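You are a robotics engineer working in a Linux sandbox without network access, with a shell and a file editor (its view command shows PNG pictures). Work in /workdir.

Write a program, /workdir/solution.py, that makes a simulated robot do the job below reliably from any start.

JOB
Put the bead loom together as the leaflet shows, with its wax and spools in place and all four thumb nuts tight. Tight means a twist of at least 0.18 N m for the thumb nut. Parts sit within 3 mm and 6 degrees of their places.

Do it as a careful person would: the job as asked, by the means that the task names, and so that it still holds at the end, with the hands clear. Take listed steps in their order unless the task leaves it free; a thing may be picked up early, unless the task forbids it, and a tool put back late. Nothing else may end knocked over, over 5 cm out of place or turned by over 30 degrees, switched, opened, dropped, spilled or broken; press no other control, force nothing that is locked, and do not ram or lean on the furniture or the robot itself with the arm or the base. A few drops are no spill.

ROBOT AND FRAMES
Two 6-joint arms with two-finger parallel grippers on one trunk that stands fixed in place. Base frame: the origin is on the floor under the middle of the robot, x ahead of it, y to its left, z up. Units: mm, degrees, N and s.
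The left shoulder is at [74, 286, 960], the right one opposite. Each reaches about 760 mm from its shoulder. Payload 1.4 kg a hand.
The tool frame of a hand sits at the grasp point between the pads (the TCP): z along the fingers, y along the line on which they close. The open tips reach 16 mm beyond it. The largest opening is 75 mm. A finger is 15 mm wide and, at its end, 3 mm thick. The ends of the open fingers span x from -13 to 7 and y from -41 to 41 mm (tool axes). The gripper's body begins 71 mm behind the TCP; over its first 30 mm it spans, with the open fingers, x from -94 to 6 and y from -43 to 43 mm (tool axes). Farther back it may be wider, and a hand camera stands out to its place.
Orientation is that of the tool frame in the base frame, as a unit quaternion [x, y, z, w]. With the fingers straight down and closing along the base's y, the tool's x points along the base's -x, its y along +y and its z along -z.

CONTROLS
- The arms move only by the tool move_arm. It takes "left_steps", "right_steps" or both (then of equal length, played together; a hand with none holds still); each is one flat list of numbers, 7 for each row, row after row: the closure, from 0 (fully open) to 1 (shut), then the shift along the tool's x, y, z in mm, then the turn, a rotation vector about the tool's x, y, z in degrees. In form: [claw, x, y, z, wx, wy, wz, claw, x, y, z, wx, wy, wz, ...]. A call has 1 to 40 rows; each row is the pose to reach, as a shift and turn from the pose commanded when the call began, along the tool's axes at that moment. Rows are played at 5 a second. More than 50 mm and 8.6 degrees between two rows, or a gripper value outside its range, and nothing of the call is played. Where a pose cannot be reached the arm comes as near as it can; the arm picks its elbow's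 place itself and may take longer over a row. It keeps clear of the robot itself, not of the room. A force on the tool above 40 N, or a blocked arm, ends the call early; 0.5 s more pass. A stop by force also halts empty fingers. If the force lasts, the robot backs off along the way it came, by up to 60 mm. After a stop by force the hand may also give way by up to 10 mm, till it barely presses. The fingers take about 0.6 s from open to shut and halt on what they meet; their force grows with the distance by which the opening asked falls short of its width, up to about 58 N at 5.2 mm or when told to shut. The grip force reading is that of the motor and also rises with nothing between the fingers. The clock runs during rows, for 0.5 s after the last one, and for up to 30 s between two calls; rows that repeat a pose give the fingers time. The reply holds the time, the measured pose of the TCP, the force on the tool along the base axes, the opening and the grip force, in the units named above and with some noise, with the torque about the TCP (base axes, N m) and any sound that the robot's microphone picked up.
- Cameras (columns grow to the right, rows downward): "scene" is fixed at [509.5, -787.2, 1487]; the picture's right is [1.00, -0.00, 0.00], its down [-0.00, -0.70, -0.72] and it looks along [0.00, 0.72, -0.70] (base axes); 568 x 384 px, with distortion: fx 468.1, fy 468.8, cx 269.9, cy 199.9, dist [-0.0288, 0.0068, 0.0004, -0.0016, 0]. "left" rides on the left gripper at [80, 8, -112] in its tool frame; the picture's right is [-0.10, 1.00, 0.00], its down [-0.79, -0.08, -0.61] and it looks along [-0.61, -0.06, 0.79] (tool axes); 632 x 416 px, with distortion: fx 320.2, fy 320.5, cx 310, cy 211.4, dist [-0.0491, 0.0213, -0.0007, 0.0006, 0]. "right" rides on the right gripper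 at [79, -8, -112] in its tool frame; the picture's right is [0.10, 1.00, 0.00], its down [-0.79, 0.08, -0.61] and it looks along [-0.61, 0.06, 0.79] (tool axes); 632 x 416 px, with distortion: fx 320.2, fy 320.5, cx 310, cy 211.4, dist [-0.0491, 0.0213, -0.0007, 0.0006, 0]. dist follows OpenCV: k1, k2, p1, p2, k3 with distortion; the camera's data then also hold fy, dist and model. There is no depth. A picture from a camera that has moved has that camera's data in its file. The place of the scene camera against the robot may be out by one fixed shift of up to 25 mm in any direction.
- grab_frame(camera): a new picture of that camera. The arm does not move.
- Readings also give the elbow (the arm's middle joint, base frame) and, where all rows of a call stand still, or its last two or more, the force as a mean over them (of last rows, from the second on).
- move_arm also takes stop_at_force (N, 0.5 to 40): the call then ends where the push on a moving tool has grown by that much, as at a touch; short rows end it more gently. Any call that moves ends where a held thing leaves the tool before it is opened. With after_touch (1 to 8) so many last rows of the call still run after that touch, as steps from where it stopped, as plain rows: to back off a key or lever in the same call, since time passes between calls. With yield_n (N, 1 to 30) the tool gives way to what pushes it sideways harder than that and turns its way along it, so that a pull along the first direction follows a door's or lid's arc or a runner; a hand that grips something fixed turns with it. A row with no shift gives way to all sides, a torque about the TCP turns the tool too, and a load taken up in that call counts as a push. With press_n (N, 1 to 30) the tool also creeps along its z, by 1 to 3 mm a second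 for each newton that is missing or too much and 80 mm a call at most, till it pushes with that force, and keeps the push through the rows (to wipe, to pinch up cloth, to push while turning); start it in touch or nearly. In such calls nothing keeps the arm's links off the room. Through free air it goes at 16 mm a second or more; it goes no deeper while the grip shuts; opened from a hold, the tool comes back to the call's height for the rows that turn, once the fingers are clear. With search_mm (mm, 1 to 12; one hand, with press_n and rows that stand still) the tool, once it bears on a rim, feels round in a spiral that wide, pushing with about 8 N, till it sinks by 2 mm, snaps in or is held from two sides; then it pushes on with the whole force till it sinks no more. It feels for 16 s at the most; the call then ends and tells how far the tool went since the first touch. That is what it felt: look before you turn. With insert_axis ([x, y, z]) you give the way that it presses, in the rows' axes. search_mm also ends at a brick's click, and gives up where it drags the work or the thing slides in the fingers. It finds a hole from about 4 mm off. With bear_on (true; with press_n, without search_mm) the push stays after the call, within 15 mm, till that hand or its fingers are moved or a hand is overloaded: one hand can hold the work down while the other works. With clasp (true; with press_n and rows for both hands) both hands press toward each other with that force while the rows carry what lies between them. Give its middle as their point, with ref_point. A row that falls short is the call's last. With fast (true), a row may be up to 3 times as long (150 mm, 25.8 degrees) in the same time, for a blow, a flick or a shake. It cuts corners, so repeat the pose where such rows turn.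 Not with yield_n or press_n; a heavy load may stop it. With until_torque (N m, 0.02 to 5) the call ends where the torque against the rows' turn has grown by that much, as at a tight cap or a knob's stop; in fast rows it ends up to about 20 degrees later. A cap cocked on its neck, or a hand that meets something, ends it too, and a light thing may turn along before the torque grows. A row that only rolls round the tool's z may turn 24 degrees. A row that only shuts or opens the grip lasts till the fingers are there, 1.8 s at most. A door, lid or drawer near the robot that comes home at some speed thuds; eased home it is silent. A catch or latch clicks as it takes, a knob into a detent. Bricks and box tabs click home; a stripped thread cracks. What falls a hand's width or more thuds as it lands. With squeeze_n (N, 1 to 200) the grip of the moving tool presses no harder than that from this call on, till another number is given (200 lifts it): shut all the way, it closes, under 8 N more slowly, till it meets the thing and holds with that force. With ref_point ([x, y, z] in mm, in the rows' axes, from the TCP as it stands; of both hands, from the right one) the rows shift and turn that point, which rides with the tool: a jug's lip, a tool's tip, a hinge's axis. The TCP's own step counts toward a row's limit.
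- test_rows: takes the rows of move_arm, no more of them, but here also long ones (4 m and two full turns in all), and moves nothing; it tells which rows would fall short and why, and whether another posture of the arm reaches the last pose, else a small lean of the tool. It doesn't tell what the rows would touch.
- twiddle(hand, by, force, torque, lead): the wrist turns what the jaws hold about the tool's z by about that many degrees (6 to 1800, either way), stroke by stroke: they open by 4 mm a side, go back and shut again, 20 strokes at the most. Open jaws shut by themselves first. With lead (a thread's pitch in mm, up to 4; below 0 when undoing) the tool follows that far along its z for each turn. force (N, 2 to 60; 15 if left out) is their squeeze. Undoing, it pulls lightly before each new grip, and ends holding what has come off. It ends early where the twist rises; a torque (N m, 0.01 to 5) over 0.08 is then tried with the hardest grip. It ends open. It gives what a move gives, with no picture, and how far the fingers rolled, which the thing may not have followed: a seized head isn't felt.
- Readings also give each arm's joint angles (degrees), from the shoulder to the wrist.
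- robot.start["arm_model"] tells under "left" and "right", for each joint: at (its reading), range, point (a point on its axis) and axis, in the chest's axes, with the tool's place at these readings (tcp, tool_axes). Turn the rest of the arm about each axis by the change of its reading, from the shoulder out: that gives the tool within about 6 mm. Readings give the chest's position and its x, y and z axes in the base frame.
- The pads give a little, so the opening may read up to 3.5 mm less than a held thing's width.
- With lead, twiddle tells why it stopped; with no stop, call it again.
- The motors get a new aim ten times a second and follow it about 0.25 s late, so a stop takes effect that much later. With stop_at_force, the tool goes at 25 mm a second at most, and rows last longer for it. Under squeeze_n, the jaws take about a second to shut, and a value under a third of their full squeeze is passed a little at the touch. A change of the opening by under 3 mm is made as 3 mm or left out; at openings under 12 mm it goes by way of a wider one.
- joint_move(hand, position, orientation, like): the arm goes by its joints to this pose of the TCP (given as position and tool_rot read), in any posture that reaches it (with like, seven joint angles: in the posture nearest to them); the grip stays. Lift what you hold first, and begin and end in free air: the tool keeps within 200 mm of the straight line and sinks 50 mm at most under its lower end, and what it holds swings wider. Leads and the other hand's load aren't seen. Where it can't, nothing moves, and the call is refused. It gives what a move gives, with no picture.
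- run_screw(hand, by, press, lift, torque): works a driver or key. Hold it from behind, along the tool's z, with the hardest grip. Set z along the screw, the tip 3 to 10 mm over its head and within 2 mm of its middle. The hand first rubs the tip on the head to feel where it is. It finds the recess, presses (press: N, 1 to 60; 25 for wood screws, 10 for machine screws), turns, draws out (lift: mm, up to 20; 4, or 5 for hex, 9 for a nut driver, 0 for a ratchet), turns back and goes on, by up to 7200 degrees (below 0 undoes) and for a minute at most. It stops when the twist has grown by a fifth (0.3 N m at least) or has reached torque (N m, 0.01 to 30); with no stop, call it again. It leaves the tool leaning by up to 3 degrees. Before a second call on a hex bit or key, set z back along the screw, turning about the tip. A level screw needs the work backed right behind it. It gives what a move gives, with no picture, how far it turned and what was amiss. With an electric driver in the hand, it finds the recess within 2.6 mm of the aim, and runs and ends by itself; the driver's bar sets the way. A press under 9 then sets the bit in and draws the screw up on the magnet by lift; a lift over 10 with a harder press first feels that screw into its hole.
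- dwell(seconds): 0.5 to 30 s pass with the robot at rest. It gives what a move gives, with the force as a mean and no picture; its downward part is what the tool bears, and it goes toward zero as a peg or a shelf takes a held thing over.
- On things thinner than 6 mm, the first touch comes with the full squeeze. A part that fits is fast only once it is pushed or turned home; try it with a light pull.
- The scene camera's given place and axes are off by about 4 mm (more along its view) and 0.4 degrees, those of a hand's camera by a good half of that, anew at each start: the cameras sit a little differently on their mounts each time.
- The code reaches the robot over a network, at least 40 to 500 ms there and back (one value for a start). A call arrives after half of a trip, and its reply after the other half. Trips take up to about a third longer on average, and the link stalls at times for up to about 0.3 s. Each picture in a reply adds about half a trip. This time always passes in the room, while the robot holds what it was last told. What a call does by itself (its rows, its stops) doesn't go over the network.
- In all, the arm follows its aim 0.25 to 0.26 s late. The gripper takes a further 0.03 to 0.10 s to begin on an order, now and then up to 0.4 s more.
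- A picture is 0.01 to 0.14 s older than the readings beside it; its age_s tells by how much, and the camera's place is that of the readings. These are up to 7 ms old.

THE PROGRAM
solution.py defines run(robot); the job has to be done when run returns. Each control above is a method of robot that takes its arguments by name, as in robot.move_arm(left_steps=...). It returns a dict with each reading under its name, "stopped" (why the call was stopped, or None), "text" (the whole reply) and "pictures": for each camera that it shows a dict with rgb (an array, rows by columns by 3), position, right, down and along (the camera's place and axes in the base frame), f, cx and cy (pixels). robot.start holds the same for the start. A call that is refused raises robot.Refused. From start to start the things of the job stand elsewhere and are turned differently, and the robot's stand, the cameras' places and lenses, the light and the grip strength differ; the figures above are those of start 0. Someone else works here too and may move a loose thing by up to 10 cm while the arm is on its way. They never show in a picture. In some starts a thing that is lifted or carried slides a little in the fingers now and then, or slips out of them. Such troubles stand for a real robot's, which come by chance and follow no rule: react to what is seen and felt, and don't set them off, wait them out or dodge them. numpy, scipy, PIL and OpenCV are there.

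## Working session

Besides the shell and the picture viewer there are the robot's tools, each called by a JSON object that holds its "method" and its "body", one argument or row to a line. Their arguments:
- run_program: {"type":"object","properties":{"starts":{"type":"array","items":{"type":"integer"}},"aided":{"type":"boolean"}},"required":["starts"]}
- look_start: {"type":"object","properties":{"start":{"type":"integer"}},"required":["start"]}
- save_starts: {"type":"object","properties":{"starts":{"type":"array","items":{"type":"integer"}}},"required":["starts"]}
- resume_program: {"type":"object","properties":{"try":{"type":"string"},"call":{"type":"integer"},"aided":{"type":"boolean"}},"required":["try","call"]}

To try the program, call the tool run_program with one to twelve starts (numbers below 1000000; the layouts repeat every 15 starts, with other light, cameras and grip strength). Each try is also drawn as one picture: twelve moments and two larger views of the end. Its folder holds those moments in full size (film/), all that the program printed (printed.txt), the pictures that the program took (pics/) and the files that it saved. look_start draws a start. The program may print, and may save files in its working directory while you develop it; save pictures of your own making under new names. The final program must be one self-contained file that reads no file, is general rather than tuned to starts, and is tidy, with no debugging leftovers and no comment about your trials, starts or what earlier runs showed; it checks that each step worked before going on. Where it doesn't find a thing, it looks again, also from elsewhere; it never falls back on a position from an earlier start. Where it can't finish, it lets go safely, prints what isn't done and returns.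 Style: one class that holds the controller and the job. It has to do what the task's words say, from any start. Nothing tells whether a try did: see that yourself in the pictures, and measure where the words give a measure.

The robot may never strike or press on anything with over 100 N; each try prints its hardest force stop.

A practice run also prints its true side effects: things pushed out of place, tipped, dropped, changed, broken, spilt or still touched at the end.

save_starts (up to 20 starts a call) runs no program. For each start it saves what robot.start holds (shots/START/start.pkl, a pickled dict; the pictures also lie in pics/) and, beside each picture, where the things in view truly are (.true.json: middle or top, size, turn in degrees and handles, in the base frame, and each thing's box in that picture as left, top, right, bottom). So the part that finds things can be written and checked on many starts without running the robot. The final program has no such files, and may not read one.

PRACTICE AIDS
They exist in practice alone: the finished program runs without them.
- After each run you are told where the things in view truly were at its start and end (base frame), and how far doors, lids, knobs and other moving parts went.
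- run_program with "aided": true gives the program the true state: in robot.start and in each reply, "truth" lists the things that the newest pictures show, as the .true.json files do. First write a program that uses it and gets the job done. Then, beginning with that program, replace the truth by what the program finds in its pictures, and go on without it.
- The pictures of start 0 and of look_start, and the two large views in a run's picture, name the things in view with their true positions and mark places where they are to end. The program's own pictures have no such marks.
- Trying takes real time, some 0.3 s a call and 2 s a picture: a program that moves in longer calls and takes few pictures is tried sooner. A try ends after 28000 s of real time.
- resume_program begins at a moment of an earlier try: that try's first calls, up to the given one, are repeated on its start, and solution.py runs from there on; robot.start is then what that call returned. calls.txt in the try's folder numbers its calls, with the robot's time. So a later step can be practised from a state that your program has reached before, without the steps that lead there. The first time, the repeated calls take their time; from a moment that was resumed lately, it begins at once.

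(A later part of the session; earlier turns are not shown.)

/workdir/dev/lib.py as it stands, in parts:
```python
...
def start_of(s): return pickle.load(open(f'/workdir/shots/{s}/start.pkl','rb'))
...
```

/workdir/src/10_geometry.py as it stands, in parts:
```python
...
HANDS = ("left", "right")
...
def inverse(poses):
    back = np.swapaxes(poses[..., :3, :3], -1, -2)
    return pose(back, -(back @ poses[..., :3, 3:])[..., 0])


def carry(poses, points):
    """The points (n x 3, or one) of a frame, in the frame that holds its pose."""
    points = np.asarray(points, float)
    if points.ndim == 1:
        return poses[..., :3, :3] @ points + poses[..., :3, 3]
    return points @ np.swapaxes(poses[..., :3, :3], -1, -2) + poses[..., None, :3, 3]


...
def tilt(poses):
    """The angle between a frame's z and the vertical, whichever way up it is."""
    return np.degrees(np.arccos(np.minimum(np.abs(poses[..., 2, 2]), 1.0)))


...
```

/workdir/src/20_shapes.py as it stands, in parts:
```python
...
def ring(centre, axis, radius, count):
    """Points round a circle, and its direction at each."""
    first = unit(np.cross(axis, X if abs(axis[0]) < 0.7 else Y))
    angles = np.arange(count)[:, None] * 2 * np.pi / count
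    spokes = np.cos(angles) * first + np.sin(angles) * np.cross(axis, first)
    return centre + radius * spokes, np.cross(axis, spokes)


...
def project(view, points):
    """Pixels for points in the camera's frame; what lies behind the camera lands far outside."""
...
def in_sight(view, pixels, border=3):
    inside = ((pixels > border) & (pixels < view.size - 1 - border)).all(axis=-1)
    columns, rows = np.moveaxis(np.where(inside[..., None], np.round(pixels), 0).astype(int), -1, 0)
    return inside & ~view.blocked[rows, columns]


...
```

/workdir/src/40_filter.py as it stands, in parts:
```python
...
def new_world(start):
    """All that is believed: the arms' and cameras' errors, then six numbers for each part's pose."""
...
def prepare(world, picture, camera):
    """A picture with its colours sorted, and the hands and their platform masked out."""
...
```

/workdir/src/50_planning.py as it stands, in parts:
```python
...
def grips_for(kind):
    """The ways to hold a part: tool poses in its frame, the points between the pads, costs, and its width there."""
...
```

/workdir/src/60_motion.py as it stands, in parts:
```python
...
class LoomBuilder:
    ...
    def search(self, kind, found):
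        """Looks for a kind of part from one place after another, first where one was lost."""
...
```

View /workdir/v/a.png

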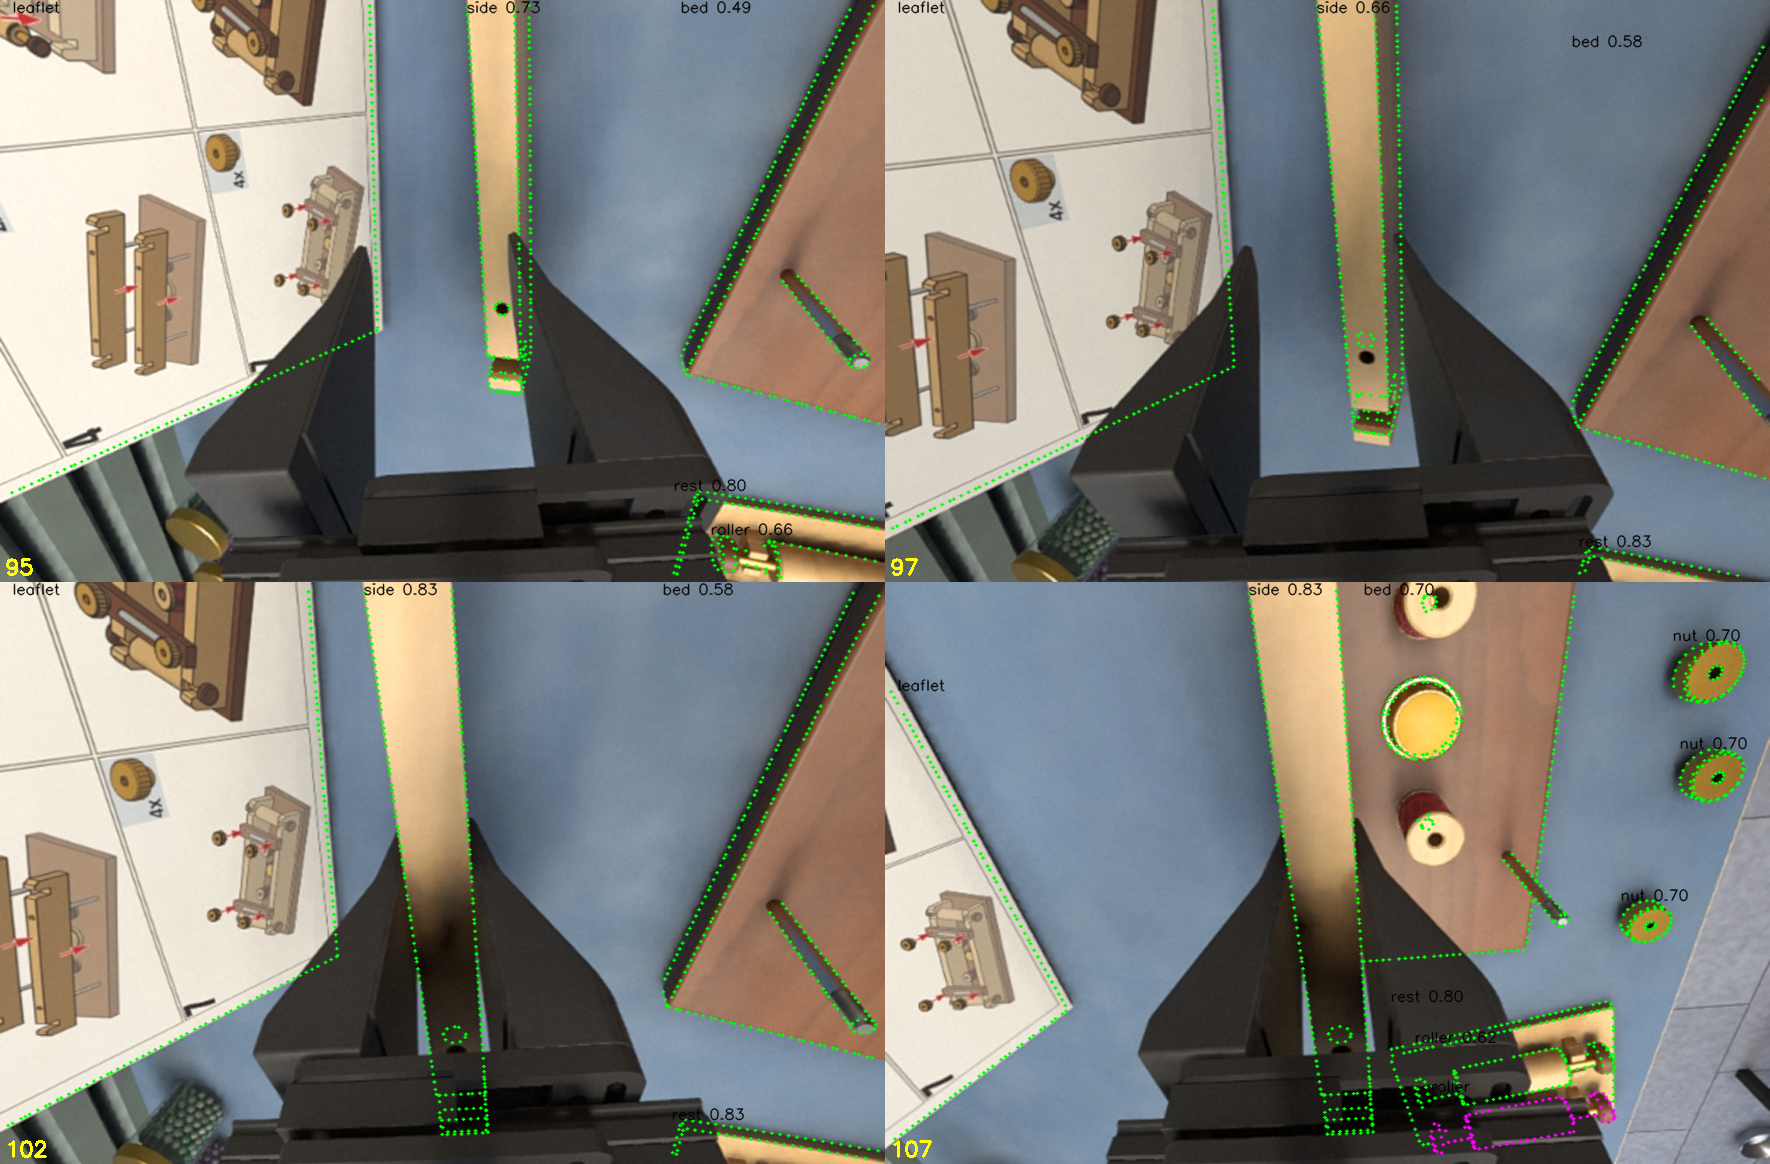

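```bash
cd /workdir/dev && cat > /tmp/v.py <<'EOF'
from lib import *
for s in (0,1,2):
  st=start_of(s); w=new_world(st)
  for kind,top in (('side',46),('comb',11.3)):
    g=grips_for(kind)
    for h in HANDS:
        w.opening[h]=g.width-1
        v=prepare(w,st['pictures'][h],h); out=[]
        n=len(g.poses)//12
        for i in range(12):
            P=inverse(w.mounts[h])@inverse(g.poses[i*n])
            xs=np.arange(-160,160.); ok=np.ones(len(xs),bool)
            for d in ring(np.zeros(3),Z,4,8)[0]:
                q=carry(P,np.c_[xs,0*xs,0*xs+top]+d); ok&=in_sight(v,project(v,q))&(q[:,2]>20)
            out.append(f'{tilt(g.poses[i*n]):.0f}:[{xs[ok].min():.0f},{xs[ok].max():.0f}]')
        print(s,kind,h,' '.join(out))
EOF
PYTHONPATH=.:$PYTHONPATH python3 /tmp/v.py
```

```text
0 side left 20:[-67,41] 10:[-68,44] 0:[-70,51] 8:[-74,63] 14:[-77,80] 20:[-82,108] 26:[-88,159] 32:[-96,159] 38:[-106,159] 44:[-120,159] 50:[-26,159] 55:[-29,159]
0 side right 20:[-69,41] 10:[-69,45] 0:[-71,52] 8:[-75,65] 14:[-79,82] 20:[-83,111] 26:[-89,159] 32:[-97,159] 38:[-107,159] 44:[-121,159] 50:[-23,159] 55:[-26,159]
0 comb left 20:[-71,52] 10:[-69,59] 0:[-69,71] 8:[-71,90] 14:[-73,115] 20:[-76,157] 26:[-80,159] 32:[-86,159] 38:[-94,159] 44:[-105,159] 50:[-119,159] 55:[-125,159]
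0 comb right 20:[-72,52] 10:[-70,60] 0:[-70,72] 8:[-72,92] 14:[-74,117] 20:[-78,159] 26:[-82,159] 32:[-88,159] 38:[-95,159] 44:[-106,159] 50:[-121,159] 55:[-125,159]
1 side left 20:[-68,41] 10:[-68,44] 0:[-70,50] 8:[-74,62] 14:[-78,78] 20:[-82,105] 26:[-88,159] 32:[-96,159] 38:[-106,159] 44:[-119,159] 50:[-27,159] 55:[-30,159]
1 side right 20:[-69,41] 10:[-69,45] 0:[-72,52] 8:[-75,65] 14:[-79,83] 20:[-84,113] 26:[-90,159] 32:[-97,159] 38:[-108,159] 44:[-121,159] 50:[-27,159] 55:[-26,159]
1 comb left 20:[-71,52] 10:[-69,58] 0:[-69,70] 8:[-71,89] 14:[-73,112] 20:[-76,153] 26:[-81,159] 32:[-86,159] 38:[-94,159] 44:[-104,159] 50:[-119,159] 55:[-125,159]
1 comb right 20:[-72,53] 10:[-70,60] 0:[-71,73] 8:[-72,93] 14:[-75,119] 20:[-78,159] 26:[-82,159] 32:[-88,159] 38:[-96,159] 44:[-106,159] 50:[-122,159] 55:[-125,159]
2 side left 20:[-67,41] 10:[-68,44] 0:[-70,51] 8:[-74,63] 14:[-77,78] 20:[-82,105] 26:[-88,159] 32:[-96,159] 38:[-106,159] 44:[-119,159] 50:[-25,159] 55:[-28,159]
2 side right 20:[-69,42] 10:[-69,45] 0:[-72,51] 8:[-75,65] 14:[-79,82] 20:[-84,111] 26:[-90,159] 32:[-97,159] 38:[-108,159] 44:[-121,159] 50:[-24,159] 55:[-27,159]
2 comb left 20:[-71,52] 10:[-69,59] 0:[-69,71] 8:[-71,89] 14:[-73,112] 20:[-76,153] 26:[-81,159] 32:[-86,159] 38:[-94,159] 44:[-104,159] 50:[-119,159] 55:[-125,159]
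2 comb right 20:[-72,52] 10:[-70,60] 0:[-70,72] 8:[-72,92] 14:[-75,117] 20:[-78,159] 26:[-82,159] 32:[-88,159] 38:[-96,159] 44:[-106,159] 50:[-121,159] 55:[-125,159]
```

```bash
cd /workdir/dev && cat k9.py; cat lg.py; sed -n '/^\[36[0-9] /,/^\[42[0-9] /p' ../runs/027_start22/printed.txt | cut -c1-200 | head -75
```

```text
"""replay looks of a run from a checkpoint (no grips)"""
from show import *
import lib
d,log,bel,n0=load_run(sys.argv[1]); ck=int(sys.argv[2]); b=pickle.load(open(f'{d}/ck_{ck}.pkl','rb')); w=b['world']
def TRACE(*a):
    if a[0]=='align': print('        align %.2f -> %.2f'%a[1:3],a[3].round(1),a[4])
lib.TRACE=TRACE
ims=[]
for i in range(ck+1,int(sys.argv[3])+1):
    n,k,r=log[i-n0]
    if n!='grab_frame': note_readings(w,r); continue
    t=time.time(); v=prepare(w,picture(log,i-n0),k['camera']); follow_parts(w,v)
    print(i,[(p.kind,round(p.fit.support,2),p.fit.count,p.seen,p.misses,round(colour_fit(v,p.model,p.fit.pose).seen,2),round(colour_fit(v,p.model,p.fit.pose).own,2)) for p in w.parts if p.fit],'%.1fs'%(time.time()-t))
    v.rgb=v.rgb.copy(); v.rgb[v.blocked,2]=160; ims.append(overlay(w,v,1.4))
sheet(ims[-4:],2)
"""lg.py run a b : calls a..b"""
from show import *
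d,log,bel,n0=load_run(sys.argv[1])
for i in range(int(sys.argv[2])-n0,int(sys.argv[3])-n0+1):
    name,k,r=log[i]
    if name!='move_arm': print(i+n0,name,k); continue
    h='left' if 'left_steps' in k else 'right'; rows=np.array(k[h+'_steps']).reshape(-1,7)
    T=pose(Rotation.from_quat(r[h+'_tool_rot']).as_matrix(),r[h+'_position'])
    print(i+n0,f"{r['clock']:.1f}",h[0],len(rows),rows[-1].round(1),{a:b for a,b in k.items() if 'steps' not in a},'pos',r[h+'_position'],'tilt %.0f'%tilt(T),'w',r[h+'_grip_width'],'gf',r[h+'_grasp_force'],'F',r[h+'_contact_force'],'J',np.delete(np.array(r[h+'_joint angles']),2).round(),r['stopped'] or '')
[361 679s]     load 0.72/79* 0.74/80 0.74/79  in hand [-0.7  0.   3.9  0.5  0.3 -0. ] rel [ 0.1 -4.2 28.5] a0.9 bed 0.62 ([514.0, -38.0, 859.0], 72.0, 1)
[363 683s]     load 0.77/79* 0.75/80 0.78/80  in hand [-1.2 -0.1  4.   0.4  0.4 -0. ] rel [ 1.1 -2.6 16.5] a0.4 bed 0.61 ([516.0, -39.0, 847.0], 73.0, 1)
[365 687s]     load 0.71/80* 0.72/79 0.74/80  in hand [-1.7 -0.1  4.2  0.4  0.5 -0. ] rel [ 0.8 -0.6 14.8] a0.2 bed 0.61 ([518.0, -38.0, 845.0], 73.0, 0)
[366 689s]       down shake 0.0 [ 0.1  0.3 10.5] a0.1 F [-0.5, -1.4, 1.4] ([519.0, -37.0, 840.0], 73.0, 0)
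[367 690s]       down shake 0.0 [-0.4  0.2  6.1] a0.2 F [-0.2, 0.0, 0.9] ([519.0, -37.0, 836.0], 73.0, 0)
[368 692s]       down shake 0.0 [-0.5  0.3  5.3] a0.2 F [-2.2, -1.7, 2.3] ([519.0, -37.0, 835.0], 73.0, 0)
[369 694s]       down shake 0.8833333333333334 [-0.4  0.1  5.3] a0.4 F [-4.9, -2.2, 1.5] ([519.0, -37.0, 835.0], 73.0, 0)
[370 694s]     load 0.76/79* 0.74/79 0.76/79  in hand [-1.8 -0.1  4.2  0.3  0.5  0. ] rel [-0.2  0.6  5.5] a0.4 bed 0.59 ([519.0, -37.0, 835.0], 73.0, 0)
[371 698s]       down shake 0.9666666666666667 [-0.2  0.4  5.5] a0.7 F [-3.8, -2.1, 1.9] ([519.0, -37.0, 835.0], 72.0, 1)
[372 700s]       down shake 1.05 [-0.2  0.5  5.4] a0.6 F [-3.0, -1.6, 3.0] ([519.0, -37.0, 835.0], 73.0, 1)
[373 700s]     load 0.74/80* 0.76/79 0.73/79  in hand [-1.9 -0.1  4.2  0.3  0.6  0. ] rel [-0.4  0.4  5.4] a0.7 bed 0.58 ([519.0, -37.0, 835.0], 73.0, 1)
[374 704s]       down shake 1.1333333333333333 [-0.4 -0.   4.8] a0.6 F [-4.2, -2.0, 5.6] ([518.0, -36.0, 835.0], 73.0, 1)
[375 706s]       down shake 1.2166666666666668 [0.  0.2 5.1] a0.6 F [-3.1, -1.6, 3.4] ([518.0, -37.0, 835.0], 73.0, 1)
[376 706s]     load 0.78/80* 0.77/81 0.76/80  in hand [-2.1 -0.1  4.3  0.3  0.6  0. ] rel [-0.7 -0.1  5.1] a0.7 bed 0.59 ([518.0, -37.0, 835.0], 73.0, 1)
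[377 710s]       down shake 1.3 [-1.  -0.1  5.1] a0.4 F [-1.2, -0.4, 5.2] ([518.0, -37.0, 835.0], 73.0, 1)
[378 712s]       down shake 1.3833333333333333 [-0.1 -0.1  5. ] a0.8 F [-1.5, -0.3, 3.7] ([518.0, -37.0, 835.0], 73.0, 1)
[379 712s]     load 0.76/79* 0.76/79 0.77/79  in hand [-2.1 -0.1  4.3  0.2  0.7  0. ] rel [-0.6 -0.3  5. ] a0.8 bed 0.59 ([518.0, -37.0, 835.0], 73.0, 1)
[380 716s]       down shake 1.4666666666666668 [ 0.1 -0.1  4.9] a0.8 F [-3.9, -1.4, 3.3] ([518.0, -37.0, 835.0], 73.0, 1)
[381 718s]       down shake 1.55 [-0.3 -0.9  0.8] a0.5 F [-2.3, -0.5, 2.4] ([518.0, -37.0, 830.0], 73.0, 0)
[382 718s]     load 0.76/79* 0.76/79 0.77/79  in hand [-2.2 -0.1  4.4  0.2  0.9  0. ] rel [-0.5 -1.1  0.7] a0.5 bed 0.60 ([518.0, -37.0, 830.0], 73.0, 0)
[382 718s]   LOWER FAILED
        align 0.44 -> 0.63 [-0.5  0.6 -1.3 -0.1 -0.1  0.1] 635
[384 722s]     load 0.74/79* 0.74/78 0.75/80  in hand [-2.4 -0.1  4.5  0.2  0.8  0. ] rel [ 0.2 -2.5 18.3] a0.4 bed 0.61 ([517.0, -38.0, 848.0], 73.0, 1)
[386 726s]     load 0.73/79* 0.74/79 0.74/79  in hand [-2.6 -0.2  4.5  0.1  0.9  0. ] rel [-0. -0. 17.] a0.1 bed 0.60 ([519.0, -37.0, 847.0], 73.0, 0)
[387 728s]       down shake 0.0 [-1.1  0.8 11.9] a0.2 F [9.0, 3.7, -1.2] ([520.0, -37.0, 841.0], 73.0, 0)
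[388 730s]       down shake 0.0 [ 0.5 -0.   7. ] a0.2 F [1.6, 0.9, 0.5] ([519.0, -37.0, 837.0], 73.0, 0)
[389 731s]       down shake 0.0 [-0.2  0.3  6. ] a0.3 F [0.2, 0.6, 2.1] ([519.0, -37.0, 836.0], 73.0, 0)
[390 734s]       down shake 0.8833333333333334 [-0.1  0.3  5.7] a0.8 F [-1.9, -0.9, 2.0] ([519.0, -37.0, 836.0], 73.0, 1)
[391 734s]     load 0.74/78* 0.74/79 0.75/79  in hand [-2.7 -0.2  4.5  0.1  0.9  0. ] rel [-0.2  0.3  6.3] a0.7 bed 0.59 ([519.0, -37.0, 836.0], 73.0, 1)
[392 737s]       down shake 0.9666666666666667 [0.3 0.7 6.2] a0.7 F [-1.8, 0.0, 4.7] ([519.0, -37.0, 836.0], 73.0, 1)
[393 740s]       down shake 1.05 [0.  0.5 6.2] a0.6 F [-1.7, 0.2, 4.0] ([519.0, -37.0, 836.0], 72.0, 1)
[394 740s]     load 0.74/79* 0.73/79 0.75/79  in hand [-2.7 -0.2  4.6  0.   1.   0. ] rel [-0.3  0.2  6.2] a0.7 bed 0.59 ([519.0, -37.0, 836.0], 72.0, 1)
[395 743s]       down shake 1.1333333333333333 [-0.3  0.1  6.2] a0.6 F [-0.8, -1.2, 3.1] ([519.0, -37.0, 836.0], 72.0, 1)
[396 746s]       down shake 1.2166666666666668 [-0.5  0.2  6. ] a0.8 F [-1.1, 0.4, 3.6] ([519.0, -37.0, 836.0], 73.0, 1)
[397 746s]     load 0.75/79* 0.76/79 0.76/79  in hand [-2.8 -0.2  4.6  0.   1.   0. ] rel [-0.5  0.   6.1] a0.8 bed 0.59 ([519.0, -37.0, 836.0], 73.0, 1)
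[398 749s]       down shake 1.3 [-0.2  0.3  5.9] a0.6 F [-1.2, 0.5, 4.1] ([519.0, -36.0, 836.0], 72.0, 0)
[399 752s]       down shake 1.3833333333333333 [-1.5 -0.6  6.2] a1.0 F [-1.9, -0.5, 3.2] ([519.0, -36.0, 836.0], 73.0, 1)
        align 0.49 -> 0.60 [-0.2  1.  -0.  -0.   0.1  0. ] 618
[400 752s]     load 0.77/79* 0.77/79 0.77/79  in hand [-2.8 -0.2  4.6  0.   1.   0. ] rel [-0.7 -0.1  6. ] a1.1 bed 0.59 ([519.0, -36.0, 836.0], 73.0, 1)
[401 756s]       down shake 1.4666666666666668 [0.4 0.3 5.7] a0.7 F [-0.3, 0.2, 3.0] ([519.0, -36.0, 835.0], 73.0, 1)
[402 758s]       down shake 1.55 [0.2 0.1 5.5] a0.9 F [-2.3, -1.2, 3.3] ([519.0, -36.0, 835.0], 73.0, 1)
        align 0.50 -> 0.60 [ 0.1 -0.8  0.5 -0.1  0.1  0.2] 606
[403 758s]     load 0.75/79* 0.76/79 0.75/79  in hand [-2.8 -0.3  4.6  0.   1.1  0. ] rel [-0.7 -0.2  5.7] a0.8 bed 0.59 ([519.0, -36.0, 835.0], 73.0, 1)
[403 758s]   LOWER FAILED
        align 0.42 -> 0.62 [-1.3 -0.2 -0.1 -0.3  0.1  0.1] 621
[405 762s]     load 0.75/79* 0.77/79 0.73/79  in hand [-2.8 -0.3  4.5 -0.   1.2  0. ] rel [ 0.5 -2.5 17.2] a0.1 bed 0.61 ([517.0, -38.0, 847.0], 73.0, 0)
[407 766s]     load 0.72/80* 0.73/79 0.72/79  in hand [-2.8 -0.3  4.5 -0.   1.2  0. ] rel [ 0.3  0.1 16.2] a0.1 bed 0.60 ([520.0, -37.0, 846.0], 73.0, 0)
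[408 768s]       down shake 0.0 [-0.2  0.8 11.9] a0.2 F [-0.2, 0.1, 0.9] ([520.0, -37.0, 842.0], 73.0, 0)
[409 770s]       down shake 0.0 [-0.1  0.4  7.6] a0.1 F [-0.7, -0.1, 0.8] ([520.0, -37.0, 837.0], 73.0, 0)
[410 771s]       down shake 0.0 [-0.4  2.8  6.2] a0.6 F [-2.4, -1.3, 3.1] ([522.0, -36.0, 837.0], 73.0, 0)
[411 773s]       down shake 0.8833333333333334 [-1.3  3.   6.5] a1.6 F [1.4, 0.8, 2.0] ([523.0, -35.0, 837.0], 72.0, 2)
        align 0.51 -> 0.61 [ 0.7  0.9 -0.2 -0.   0.2  0. ] 594
[412 773s]     load 0.71/80* 0.74/79 0.62/85  in hand [-2.8 -0.3  4.6 -0.   1.3  0. ] rel [-1.1  4.2  7. ] a1.7 bed 0.59 ([523.0, -35.0, 837.0], 72.0, 2)
[413 778s]       down shake 0.9666666666666667 [-0.1  2.8  7. ] a2.0 F [0.3, 0.1, 2.1] ([521.0, -36.0, 837.0], 72.0, 2)
[414 780s]       down shake 1.05 [-0.9  1.4  6.5] a1.9 F [-1.0, 0.0, 3.0] ([520.0, -36.0, 837.0], 72.0, 2)
[415 780s]     load 0.73/80* 0.74/79 0.73/79  in hand [-2.8 -0.3  4.6 -0.   1.3  0. ] rel [-0.7  1.7  6.9] a2.0 bed 0.59 ([520.0, -36.0, 837.0], 72.0, 2)
[416 784s]       down shake 1.1333333333333333 [-0.3  1.6  6.8] a1.8 F [-0.4, -0.6, 1.5] ([520.0, -36.0, 837.0], 73.0, 2)
[417 786s]       down shake 1.2166666666666668 [-1.4  0.9  7.2] a2.2 F [-3.1, -1.3, -1.1] ([520.0, -36.0, 837.0], 73.0, 2)
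[418 786s]     load 0.75/80* 0.76/79 0.74/79  in hand [-2.8 -0.3  4.6 -0.   1.2  0. ] rel [-0.5  1.2  6.9] a2.3 bed 0.59 ([520.0, -36.0, 837.0], 73.0, 2)
[419 790s]       down shake 1.3 [-0.3  1.   6.7] a2.0 F [0.1, -0.4, 1.5] ([520.0, -37.0, 837.0], 72.0, 2)
[420 792s]       down shake 1.3833333333333333 [ 1.4 -1.6  0.8] a1.3 F [0.0, 0.1, 0.1] ([517.0, -38.0, 830.0], 73.0, 0)
```

```bash
cd /workdir/dev && cat > s1.py <<'EOF'
"""stall statistics of lowering"""
import glob,re,sys,collections
out=collections.defaultdict(list)
for f in sorted(glob.glob('/workdir/runs/*/printed.txt')):
    if f.split('/')[-2]<sys.argv[1]: continue
    kind=None; seq=[]
    for l in open(f):
        m=re.search(r'TAKE (\w+) \w+ cost \S+ lean (\d+)',l)
        if m: kind=m.group(1); lean=m.group(2)
        m=re.search(r'down shake (\S+) \[(.*?)\]',l)
        if m:
            s=float(m.group(1)); seq.append((0 if s==0 else round((s-.8)*12),float(m.group(2).split()[2])))
        if ('released' in l or 'FAILED' in l) and seq:
            k=max(s for s,h in seq); h=[h for s,h in seq if s==max(k-1,0)][-1]
            out[kind].append(f'{k}'+(f'@{h:.0f}/l{lean}' if k>2 else '')+('F' if 'FAILED' in l else '')); seq=[]
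for k,v in out.items(): print(k,' '.join(v))
EOF
python3 s1.py 023
```

```text
wax 1 0 0 0 0 1 0 0 1
spool 1 0 1 0 0 1 0 0 1 0 0 1 0 1 0 1 0 0
side 0 0 1 1 1 1 0 1 0 0 9@68/l10F 9@68/l10F 9@68/l10F 9@68/l10F 0 0 1 0 1 0 1 1 0
roller 0 0 1 1 0 0 0 0 0 1 0 0 0 0 0 0 0 0 1
comb 0 0 0 0 4@24/l50 9@17/l26F 6@14/l26 0 0 0 0 9@24/l8F 0 1 1 3@26/l44 0 1 0 0
nut 0 0 0 1 0 0 0 9@8/l32F 8@5/l32 0 0 0 0 0 1 0 0 0 1 0 0 0 0 0 0 0 1 0 0 0 0 0 9@5/l38F 9@6/l38F 7@7/l38 0 0 0 1
```

```bash
cd /workdir/dev && sed -n '/^\[31[0-9] /,/^\[36[0-9] /p' ../runs/027_start16/printed.txt | cut -c1-190 | head -44
```

```text
[310 494s]       down shake 0.0 [ 0.5 -0.3 22.4] a0.0 F [1.1, -0.9, 0.0] ([461.0, 123.0, 811.0], -90.0, 9)
[311 496s]       down shake 0.0 [ 1.  -0.5  9.5] a0.0 F [0.0, 0.4, 0.4] ([461.0, 122.0, 799.0], -90.0, 9)
[312 497s]       down shake 0.0 [ 0.5 -1.2 -0.3] a0.2 F [-1.0, 1.2, 2.0] ([462.0, 122.0, 789.0], -90.0, 9)
[315 500s]   released bed63 com69 ([462.0, 122.0, 789.0], -90.0, 9) bed [([460.0, 240.0, 784.0], -90.0, 0)]
[315 500s] CHECKPOINT comb
[315 500s] TAKE comb left cost 1.3 lean 8 grip [-5.  0. 19.] askew [0. 0.] at [425.  -5. 740.] -> seat [-80.   0.] true ([425.0, -4.0, 749.0], 158.0, 0)
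[321 512s]   reached in 2 com67 com81 nut73 err [-0.2 -0.3  0.2] elbow 73
[324 516s]     load 0.64/265* 0.65/265 0.63/264  in hand [-1.   0.   0.1 -0.2  0.1 -0.1] rel [ -35.7 -325.6  -27.6] a68.1 bed None ([425.0, -4.0, 785.0], 158.0, 1)
[324 516s]   taken, width 21.1 ([425.0, -4.0, 785.0], 158.0, 1)
[326 521s]     load 0.62/263* 0.62/264 0.62/262  in hand [-0.9  0.1  0.2 -0.1  0.1 -0.1] rel [-0.1 -3.6 49.5] a0.3 bed 0.60 ([460.0, 317.0, 862.0], -90.0, 1)
[328 524s]     load 0.65/263* 0.64/267 0.65/267  in hand [-1.   0.1  0.2 -0.2  0.1 -0.2] rel [-1.4  0.6 33.5] a0.2 bed 0.59 ([459.0, 321.0, 846.0], -90.0, 1)
[329 526s]       down shake 0.0 [ 0.4  0.4 29.1] a0.3 F [-0.6, -0.6, 1.4] ([461.0, 321.0, 842.0], -90.0, 1)
[330 527s]       down shake 0.0 [ 2.  -0.4 25. ] a0.3 F [1.7, -0.3, 2.7] ([463.0, 321.0, 838.0], -90.0, 1)
[331 528s]       down shake 0.0 [ 2.  -0.1 24.3] a0.5 F [2.5, 0.6, 3.7] ([463.0, 321.0, 837.0], -90.0, 1)
[332 530s]       down shake 0.8833333333333334 [ 1.9 -0.9 23.8] a1.0 F [1.4, 0.1, 3.3] ([463.0, 320.0, 837.0], -90.0, 0)
[333 530s]     load 0.65/264 0.67/265* 0.67/265  in hand [-1.2  0.1  0.4 -0.6  1.2  0. ] rel [ 2.   0.2 24.6] a0.6 bed 0.58 ([463.0, 320.0, 837.0], -90.0, 0)
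[334 533s]       down shake 0.9666666666666667 [ 1.7  0.2 24.4] a1.6 F [-2.8, -0.4, 3.3] ([463.0, 320.0, 837.0], -90.0, 0)
[335 536s]       down shake 1.05 [ 1.6  0.4 24.4] a1.7 F [-1.5, 0.6, 1.8] ([463.0, 320.0, 837.0], -90.0, 1)
[336 536s]     load 0.67/262* 0.67/263 0.68/260  in hand [-1.3  0.1  0.3 -0.8  2.6  0.1] rel [ 2.2 -0.3 24.5] a0.4 bed 0.58 ([463.0, 320.0, 837.0], -90.0, 1)
[337 539s]       down shake 1.1333333333333333 [ 2.5 -0.4 24.7] a2.0 F [-0.7, 0.2, 2.3] ([463.0, 319.0, 837.0], -90.0, 0)
[338 541s]       down shake 1.2166666666666668 [ 2.6 -0.4 24.8] a2.0 F [1.1, 0.1, 3.9] ([463.0, 319.0, 837.0], -90.0, 0)
[339 541s]     load 0.64/261* 0.66/260 0.66/261  in hand [-1.5  0.1  0.3 -0.8  4.4  0.1] rel [ 2.5 -0.8 24.5] a0.3 bed 0.58 ([463.0, 319.0, 837.0], -90.0, 0)
[340 544s]       down shake 1.3 [ 2.6 -1.3 24.3] a2.0 F [2.9, 1.5, 3.5] ([463.0, 319.0, 837.0], -90.0, 0)
[341 546s]       down shake 1.3833333333333333 [ 2.7 -1.1 24.1] a2.1 F [-1.9, -0.8, 2.8] ([463.0, 318.0, 837.0], -90.0, 0)
[342 546s]     load 0.59/256 0.68/254* 0.68/257  in hand [-2.1  0.1  0.8 -0.8  6.7  0.2] rel [ 2.3 -1.8 24.5] a0.5 bed 0.58 ([463.0, 318.0, 837.0], -90.0, 0)
[343 549s]       down shake 1.4666666666666668 [ 2.7 -2.1 24.3] a2.4 F [-2.0, 0.4, 3.8] ([463.0, 318.0, 837.0], -90.0, 0)
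[344 552s]       down shake 1.55 [ 2.8 -1.1 24.3] a2.5 F [-1.7, -0.9, 4.1] ([463.0, 319.0, 837.0], -90.0, 0)
[345 552s]     load 0.62/253 0.66/249* 0.66/252  in hand [-2.5  0.1  1.1 -0.7  9.2  0.3] rel [ 2.4 -1.2 24.6] a1.0 bed 0.58 ([463.0, 319.0, 837.0], -90.0, 0)
[345 552s]   LOWER FAILED
        align 0.49 -> 0.67 [-0.6 -2.2 -1.4  0.2 -0.   0.2] 638
[347 554s]     load 0.67/251* 0.67/251 0.67/248  in hand [-2.5  0.1  1.  -0.7  9.2  0.3] rel [-0.6  0.8 39.1] a1.0 bed 0.59 ([460.0, 321.0, 851.0], -90.0, 1)
[349 557s]     load 0.68/249* 0.68/251 0.67/251  in hand [-2.5  0.1  1.1 -0.6  9.2  0.3] rel [-1.1 -0.6 33.2] a0.4 bed 0.58 ([459.0, 319.0, 845.0], -90.0, 1)
[350 559s]       down shake 0.0 [ 2.5  1.2 29.2] a0.5 F [0.0, 0.3, 0.9] ([463.0, 321.0, 842.0], -90.0, 1)
[351 560s]       down shake 0.0 [ 1.5  0.5 25.7] a0.5 F [1.1, -0.5, 3.0] ([462.0, 321.0, 839.0], -90.0, 1)
[352 561s]       down shake 0.0 [ 0.3  0.5 22.7] a0.4 F [0.3, -0.9, 2.1] ([461.0, 321.0, 836.0], -90.0, 1)
[353 562s]       down shake 0.0 [-0.5 -0.6 18.7] a0.3 F [-0.5, -0.2, 1.0] ([460.0, 321.0, 832.0], -90.0, 1)
[354 564s]       down shake 0.0 [-0.4 -0.   7.1] a0.5 F [-2.9, -1.3, 1.0] ([460.0, 321.0, 820.0], -90.0, 1)
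[355 565s]       down shake 0.0 [-0.2 -0.5  0.5] a0.5 F [0.1, -0.2, 0.6] ([461.0, 321.0, 813.0], -90.0, 1)
[358 568s]   released bed58 res75 ([461.0, 321.0, 813.0], -90.0, 0) bed [([460.0, 240.0, 784.0], -90.0, 0)]
[358 568s] CHECKPOINT comb
[358 568s] TAKE comb right cost 3.8 lean 50 grip [-25.   0.  18.] askew [-0.  0.] at [ 469. -210.  740.] -> seat [80.  0.] true ([468.0, -208.0, 749.0], 103.0, 0)
[364 581s]       settled in 3 F [-0.1, 0.2, 1.1]
```

```bash
cd /workdir/dev && python3 show.py 027_start22 359,361,365,400 1.4 && sed -n '/^\[34[5-9] /,/^\[36[0-1] /p' ../runs/027_start22/printed.txt | cut -c1-190 | head
```

```text
[345 650s]     stroke left rows 14 run free True T [-0.29, -0.28, 0.09] F [4.8, -1.0, -2.1] w 25.4 z 822.0 0.0 ([489.0, 121.0, 830.0], -28.0, 0) [([454.0, 33.0, 784.0], 100.0, 0)]
[349 655s]   tightened 2300 ([489.0, 121.0, 830.0], -28.0, 0) PAST SEAT -138.0 bed [([454.0, 33.0, 784.0], 100.0, 0)]
[349 655s] CHECKPOINT nut
[349 655s] TAKE nut right cost 2.8 lean 38 grip [-9.  0. 22.] askew  at [ 661. -106.  740.] -> seat [80. 50.] true ([661.0, -105.0, 748.0], 55.0, 0)
[356 671s]   reached in 2 nut74 err [-0.5 -0.1  0.2] elbow 54
[359 675s]     load 0.28/82 0.75/79* 0.75/78  in hand [-0.1  0.   3.7  0.4  0.2 -0. ] rel [ 92.  125.1 -44.7] a1.2 bed None ([657.0, -106.0, 785.0], 56.0, 1)
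[359 675s]   taken, width 25.6 ([657.0, -106.0, 785.0], 56.0, 1)
[361 679s]     load 0.72/79* 0.74/80 0.74/79  in hand [-0.7  0.   3.9  0.5  0.3 -0. ] rel [ 0.1 -4.2 28.5] a0.9 bed 0.62 ([514.0, -38.0, 859.0], 72.0, 1)
```

View /workdir/v/a.png

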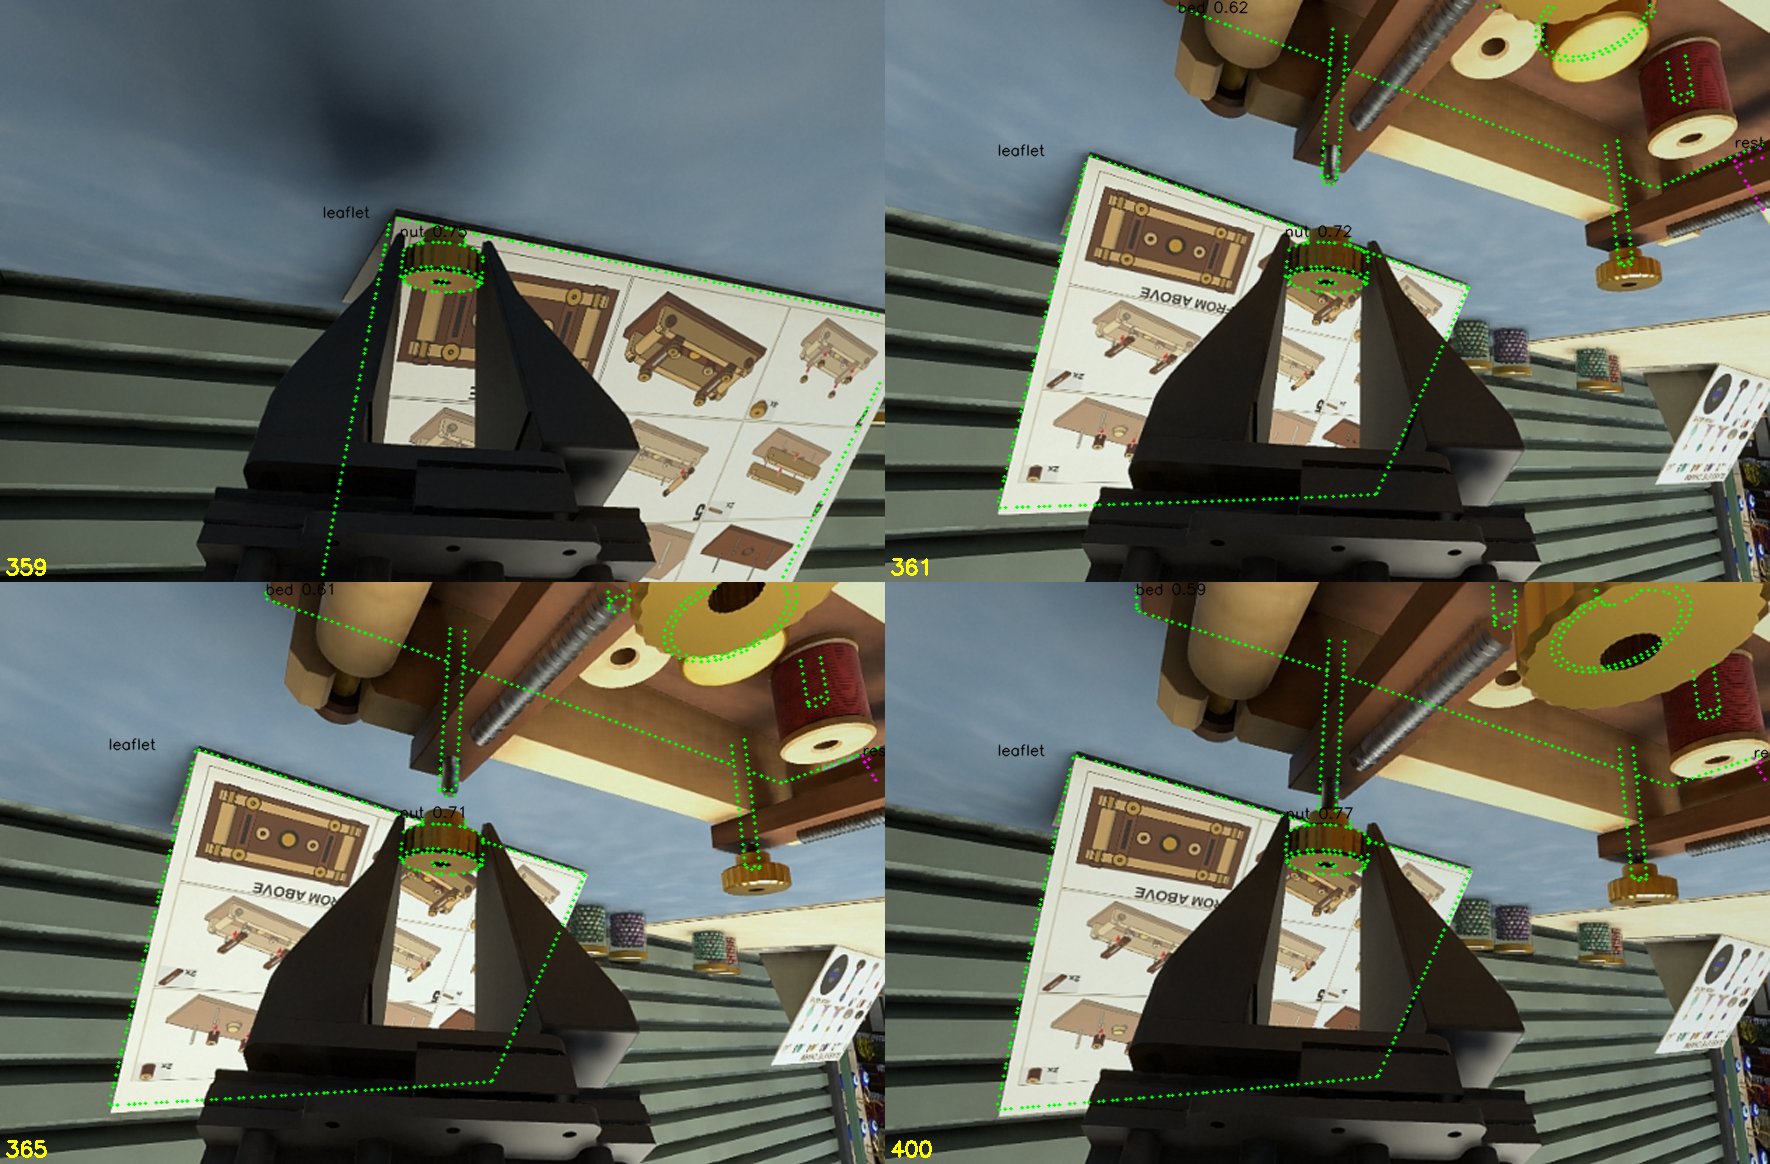

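```bash
cd /workdir/dev && sed -n '/^\[21[3-9] /,/^\[22[7-9] /p' ../runs/024_start17/printed.txt | cut -c1-330 | head -12; sed -n '219,230p' ../runs/024_start17/calls.txt | cut -c1-200; cat > s2.py <<'EOF'
"""slides in hand"""
import glob,re,sys,numpy as np
for f in sorted(glob.glob('/workdir/runs/*/printed.txt')):
    if f.split('/')[-2]<sys.argv[1]: continue
    out=[]
    for l in open(f):
        m=re.search(r'TAKE (\w+) \w+ cost \S+ lean (\d+)',l)
        if m: kind=m.group(1); lean=m.group(2); prev=np.zeros(6); n=0
        m=re.search(r'^\[(\d+) (\d+)s.*in hand \[(.*?)\]',l)
        if m:
            v=np.array(m.group(3).split(),float); d=v-prev; prev=v; n+=1
            if np.linalg.norm(d[:3])>2.6: out.append(f'{kind}/l{lean}/#{n}@{m.group(2)}s{d[[0,2,4]].round(1)}')
        if 'left the tool' in l: out.append(f'DROP {kind}')
        if re.search("Setback.*(where it was|elsewhere)",l): out.append('MOVED '+kind)
    print(f.split('/')[-2],' '.join(out))
EOF
python3 s2.py 012
```

```text
[213 330s]   released bed61 com81 com75 nut67 ([541.0, -96.0, 789.0], -42.0, 9) bed [([453.0, -17.0, 784.0], -41.0, 0)]
[213 330s] CHECKPOINT comb
[213 330s] TAKE comb right cost 2.9 lean 38 grip [-23.   0.  19.] askew [-0.  0.] at [ 676. -225.  740.] -> seat [-80.   0.] true ([675.0, -223.0, 749.0], -45.0, 0)
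        align 0.40 -> 0.66 [-1.2  3.   2.  -0.1  0.2 -0.2] 337
[221 342s]   reached in 4 bed59 com79 com73 nut73 err [-0.6 -0.4 -0.5] elbow 56
[224 346s]     load 0.72/149* 0.73/148 0.72/151  in hand [-0.1 -0.2 -0.2  0.1  0.1 -0.2] rel [  -8.1 -380.3  -28.5] a3.7 bed 0.62 ([672.0, -222.0, 784.0], -45.0, 1)
[224 346s]   taken, width 21.1 ([672.0, -222.0, 784.0], -45.0, 1)
      [225] move_arm stopped in row 5 (right hand): the held thing left the tool; the commanded pose is now the measured one ['stopped in row 5 (right hand): the held thing left the tool; the commanded pose is now the measured one']
Setback: the arm was stopped on its way.
[227 352s] CHECKPOINT comb
219 340.1 s move_arm
220 341.3 s move_arm
221 342.4 s move_arm
222 344.0 s move_arm
223 345.6 s move_arm
224 345.6 s grab_frame
225 348.5 s move_arm
226 349.7 s move_arm
227 352.3 s move_arm
228 354.6 s move_arm
229 354.7 s grab_frame
230 358.2 s move_arm
012_start5 wax/l26/#1@39s[ 0.2  3.9 -0.9] MOVED spool side/l38/#1@196s[-0.7  3.6 -0.4] side/l38/#6@229s[ 21.8 -26.6  11.9] side/l38/#11@263s[ 2.9 -3.5  1. ] side/l38/#12@270s[-1.4 -5.2  3.8] side/l38/#13@274s[-1.5  2.5  3.6] side/l38/#15@292s[-4.8 -3.3  2.7]
013_start5 wax/l26/#1@42s[ 1.3  4.3 -1.2] MOVED side MOVED side
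014_start5 
015_start5 wax/l26/#1@43s[ 1.7  5.3 -0.7] MOVED spool spool/l26/#1@311s[ 1.4  2.6 -0.5] nut/l0/#1@1270s[1.2 2.5 3.5] nut/l0/#1@1395s[0.1 2.9 3.1]
016_start5 
016_start6 
017_start5 
018_start5 
019_start5 DROP nut
020_start0 spool/l20/#1@80s[ 1.5  3.3 -0.6] MOVED spool spool/l38/#1@129s[ 2.7  3.9 -1.6] roller/l0/#1@285s[ 1.3  2.7 -0.4] MOVED roller
021_start0 
022_start0 comb/l44/#1@431s[ 4.7  0.4 -0.1] nut/l0/#1@752s[ 1.3  2.4 -0.4]
023_start14 wax/l26/#4@57s[ 2.5 -0.8 -0.8] MOVED spool comb/l20/#1@336s[2.1 1.7 0.2] nut/l0/#1@542s[-0.6  3.5  0.8]
023_start4 wax/l0/#1@46s[ 0.6  3.1 -0.7] side/l50/#2@220s[-1.2 -2.7  2.1] comb/l44/#1@415s[ 0.4  2.7 -0. ]
024_start16 
024_start17 spool/l20/#1@69s[ 3.   2.2 -0.9] DROP comb comb/l50/#1@368s[ 7.5 -2.4  0.4] comb/l26/#1@664s[ 2.5  0.4 -0.2] comb/l26/#4@679s[-1.4  2.7  1.5] comb/l26/#8@701s[-3.3  1.7  3.5] comb/l26/#13@721s[-3.9  1.1  1.1] comb/l26/#16@736s[-6.5  7.5  0.8] comb/l26/#17@744s[ 7.6 -2.1 -1.3]
024_start18 spool/l14/#1@87s[-0.6  2.9 -0.8] spool/l50/#1@132s[ 1.2  2.9 -1.8]
024_start4 wax/l14/#1@46s[ 1.2  3.7 -0.6] comb/l44/#1@405s[ 5.1  0.7 -0.1]
025_start17 DROP nut DROP nut DROP nut DROP nut DROP nut DROP nut DROP nut
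026_start17 
027_start16 wax/l20/#1@43s[ 2.1  5.7 -1. ] MOVED spool spool/l0/#1@126s[ 2.2  1.9 -0.5] side/l50/#1@391s[-0.6  2.6  1.5]
027_start21 spool/l0/#1@64s[ 0.4 -5.7 -1. ] spool/l32/#1@101s[ 1.3 -2.8 -1.1] spool/l32/#2@105s[ 0.1 -2.7  1.5]
027_start22 MOVED spool nut/l38/#1@675s[-0.1  3.7  0.2]
027_start23 MOVED spool
```

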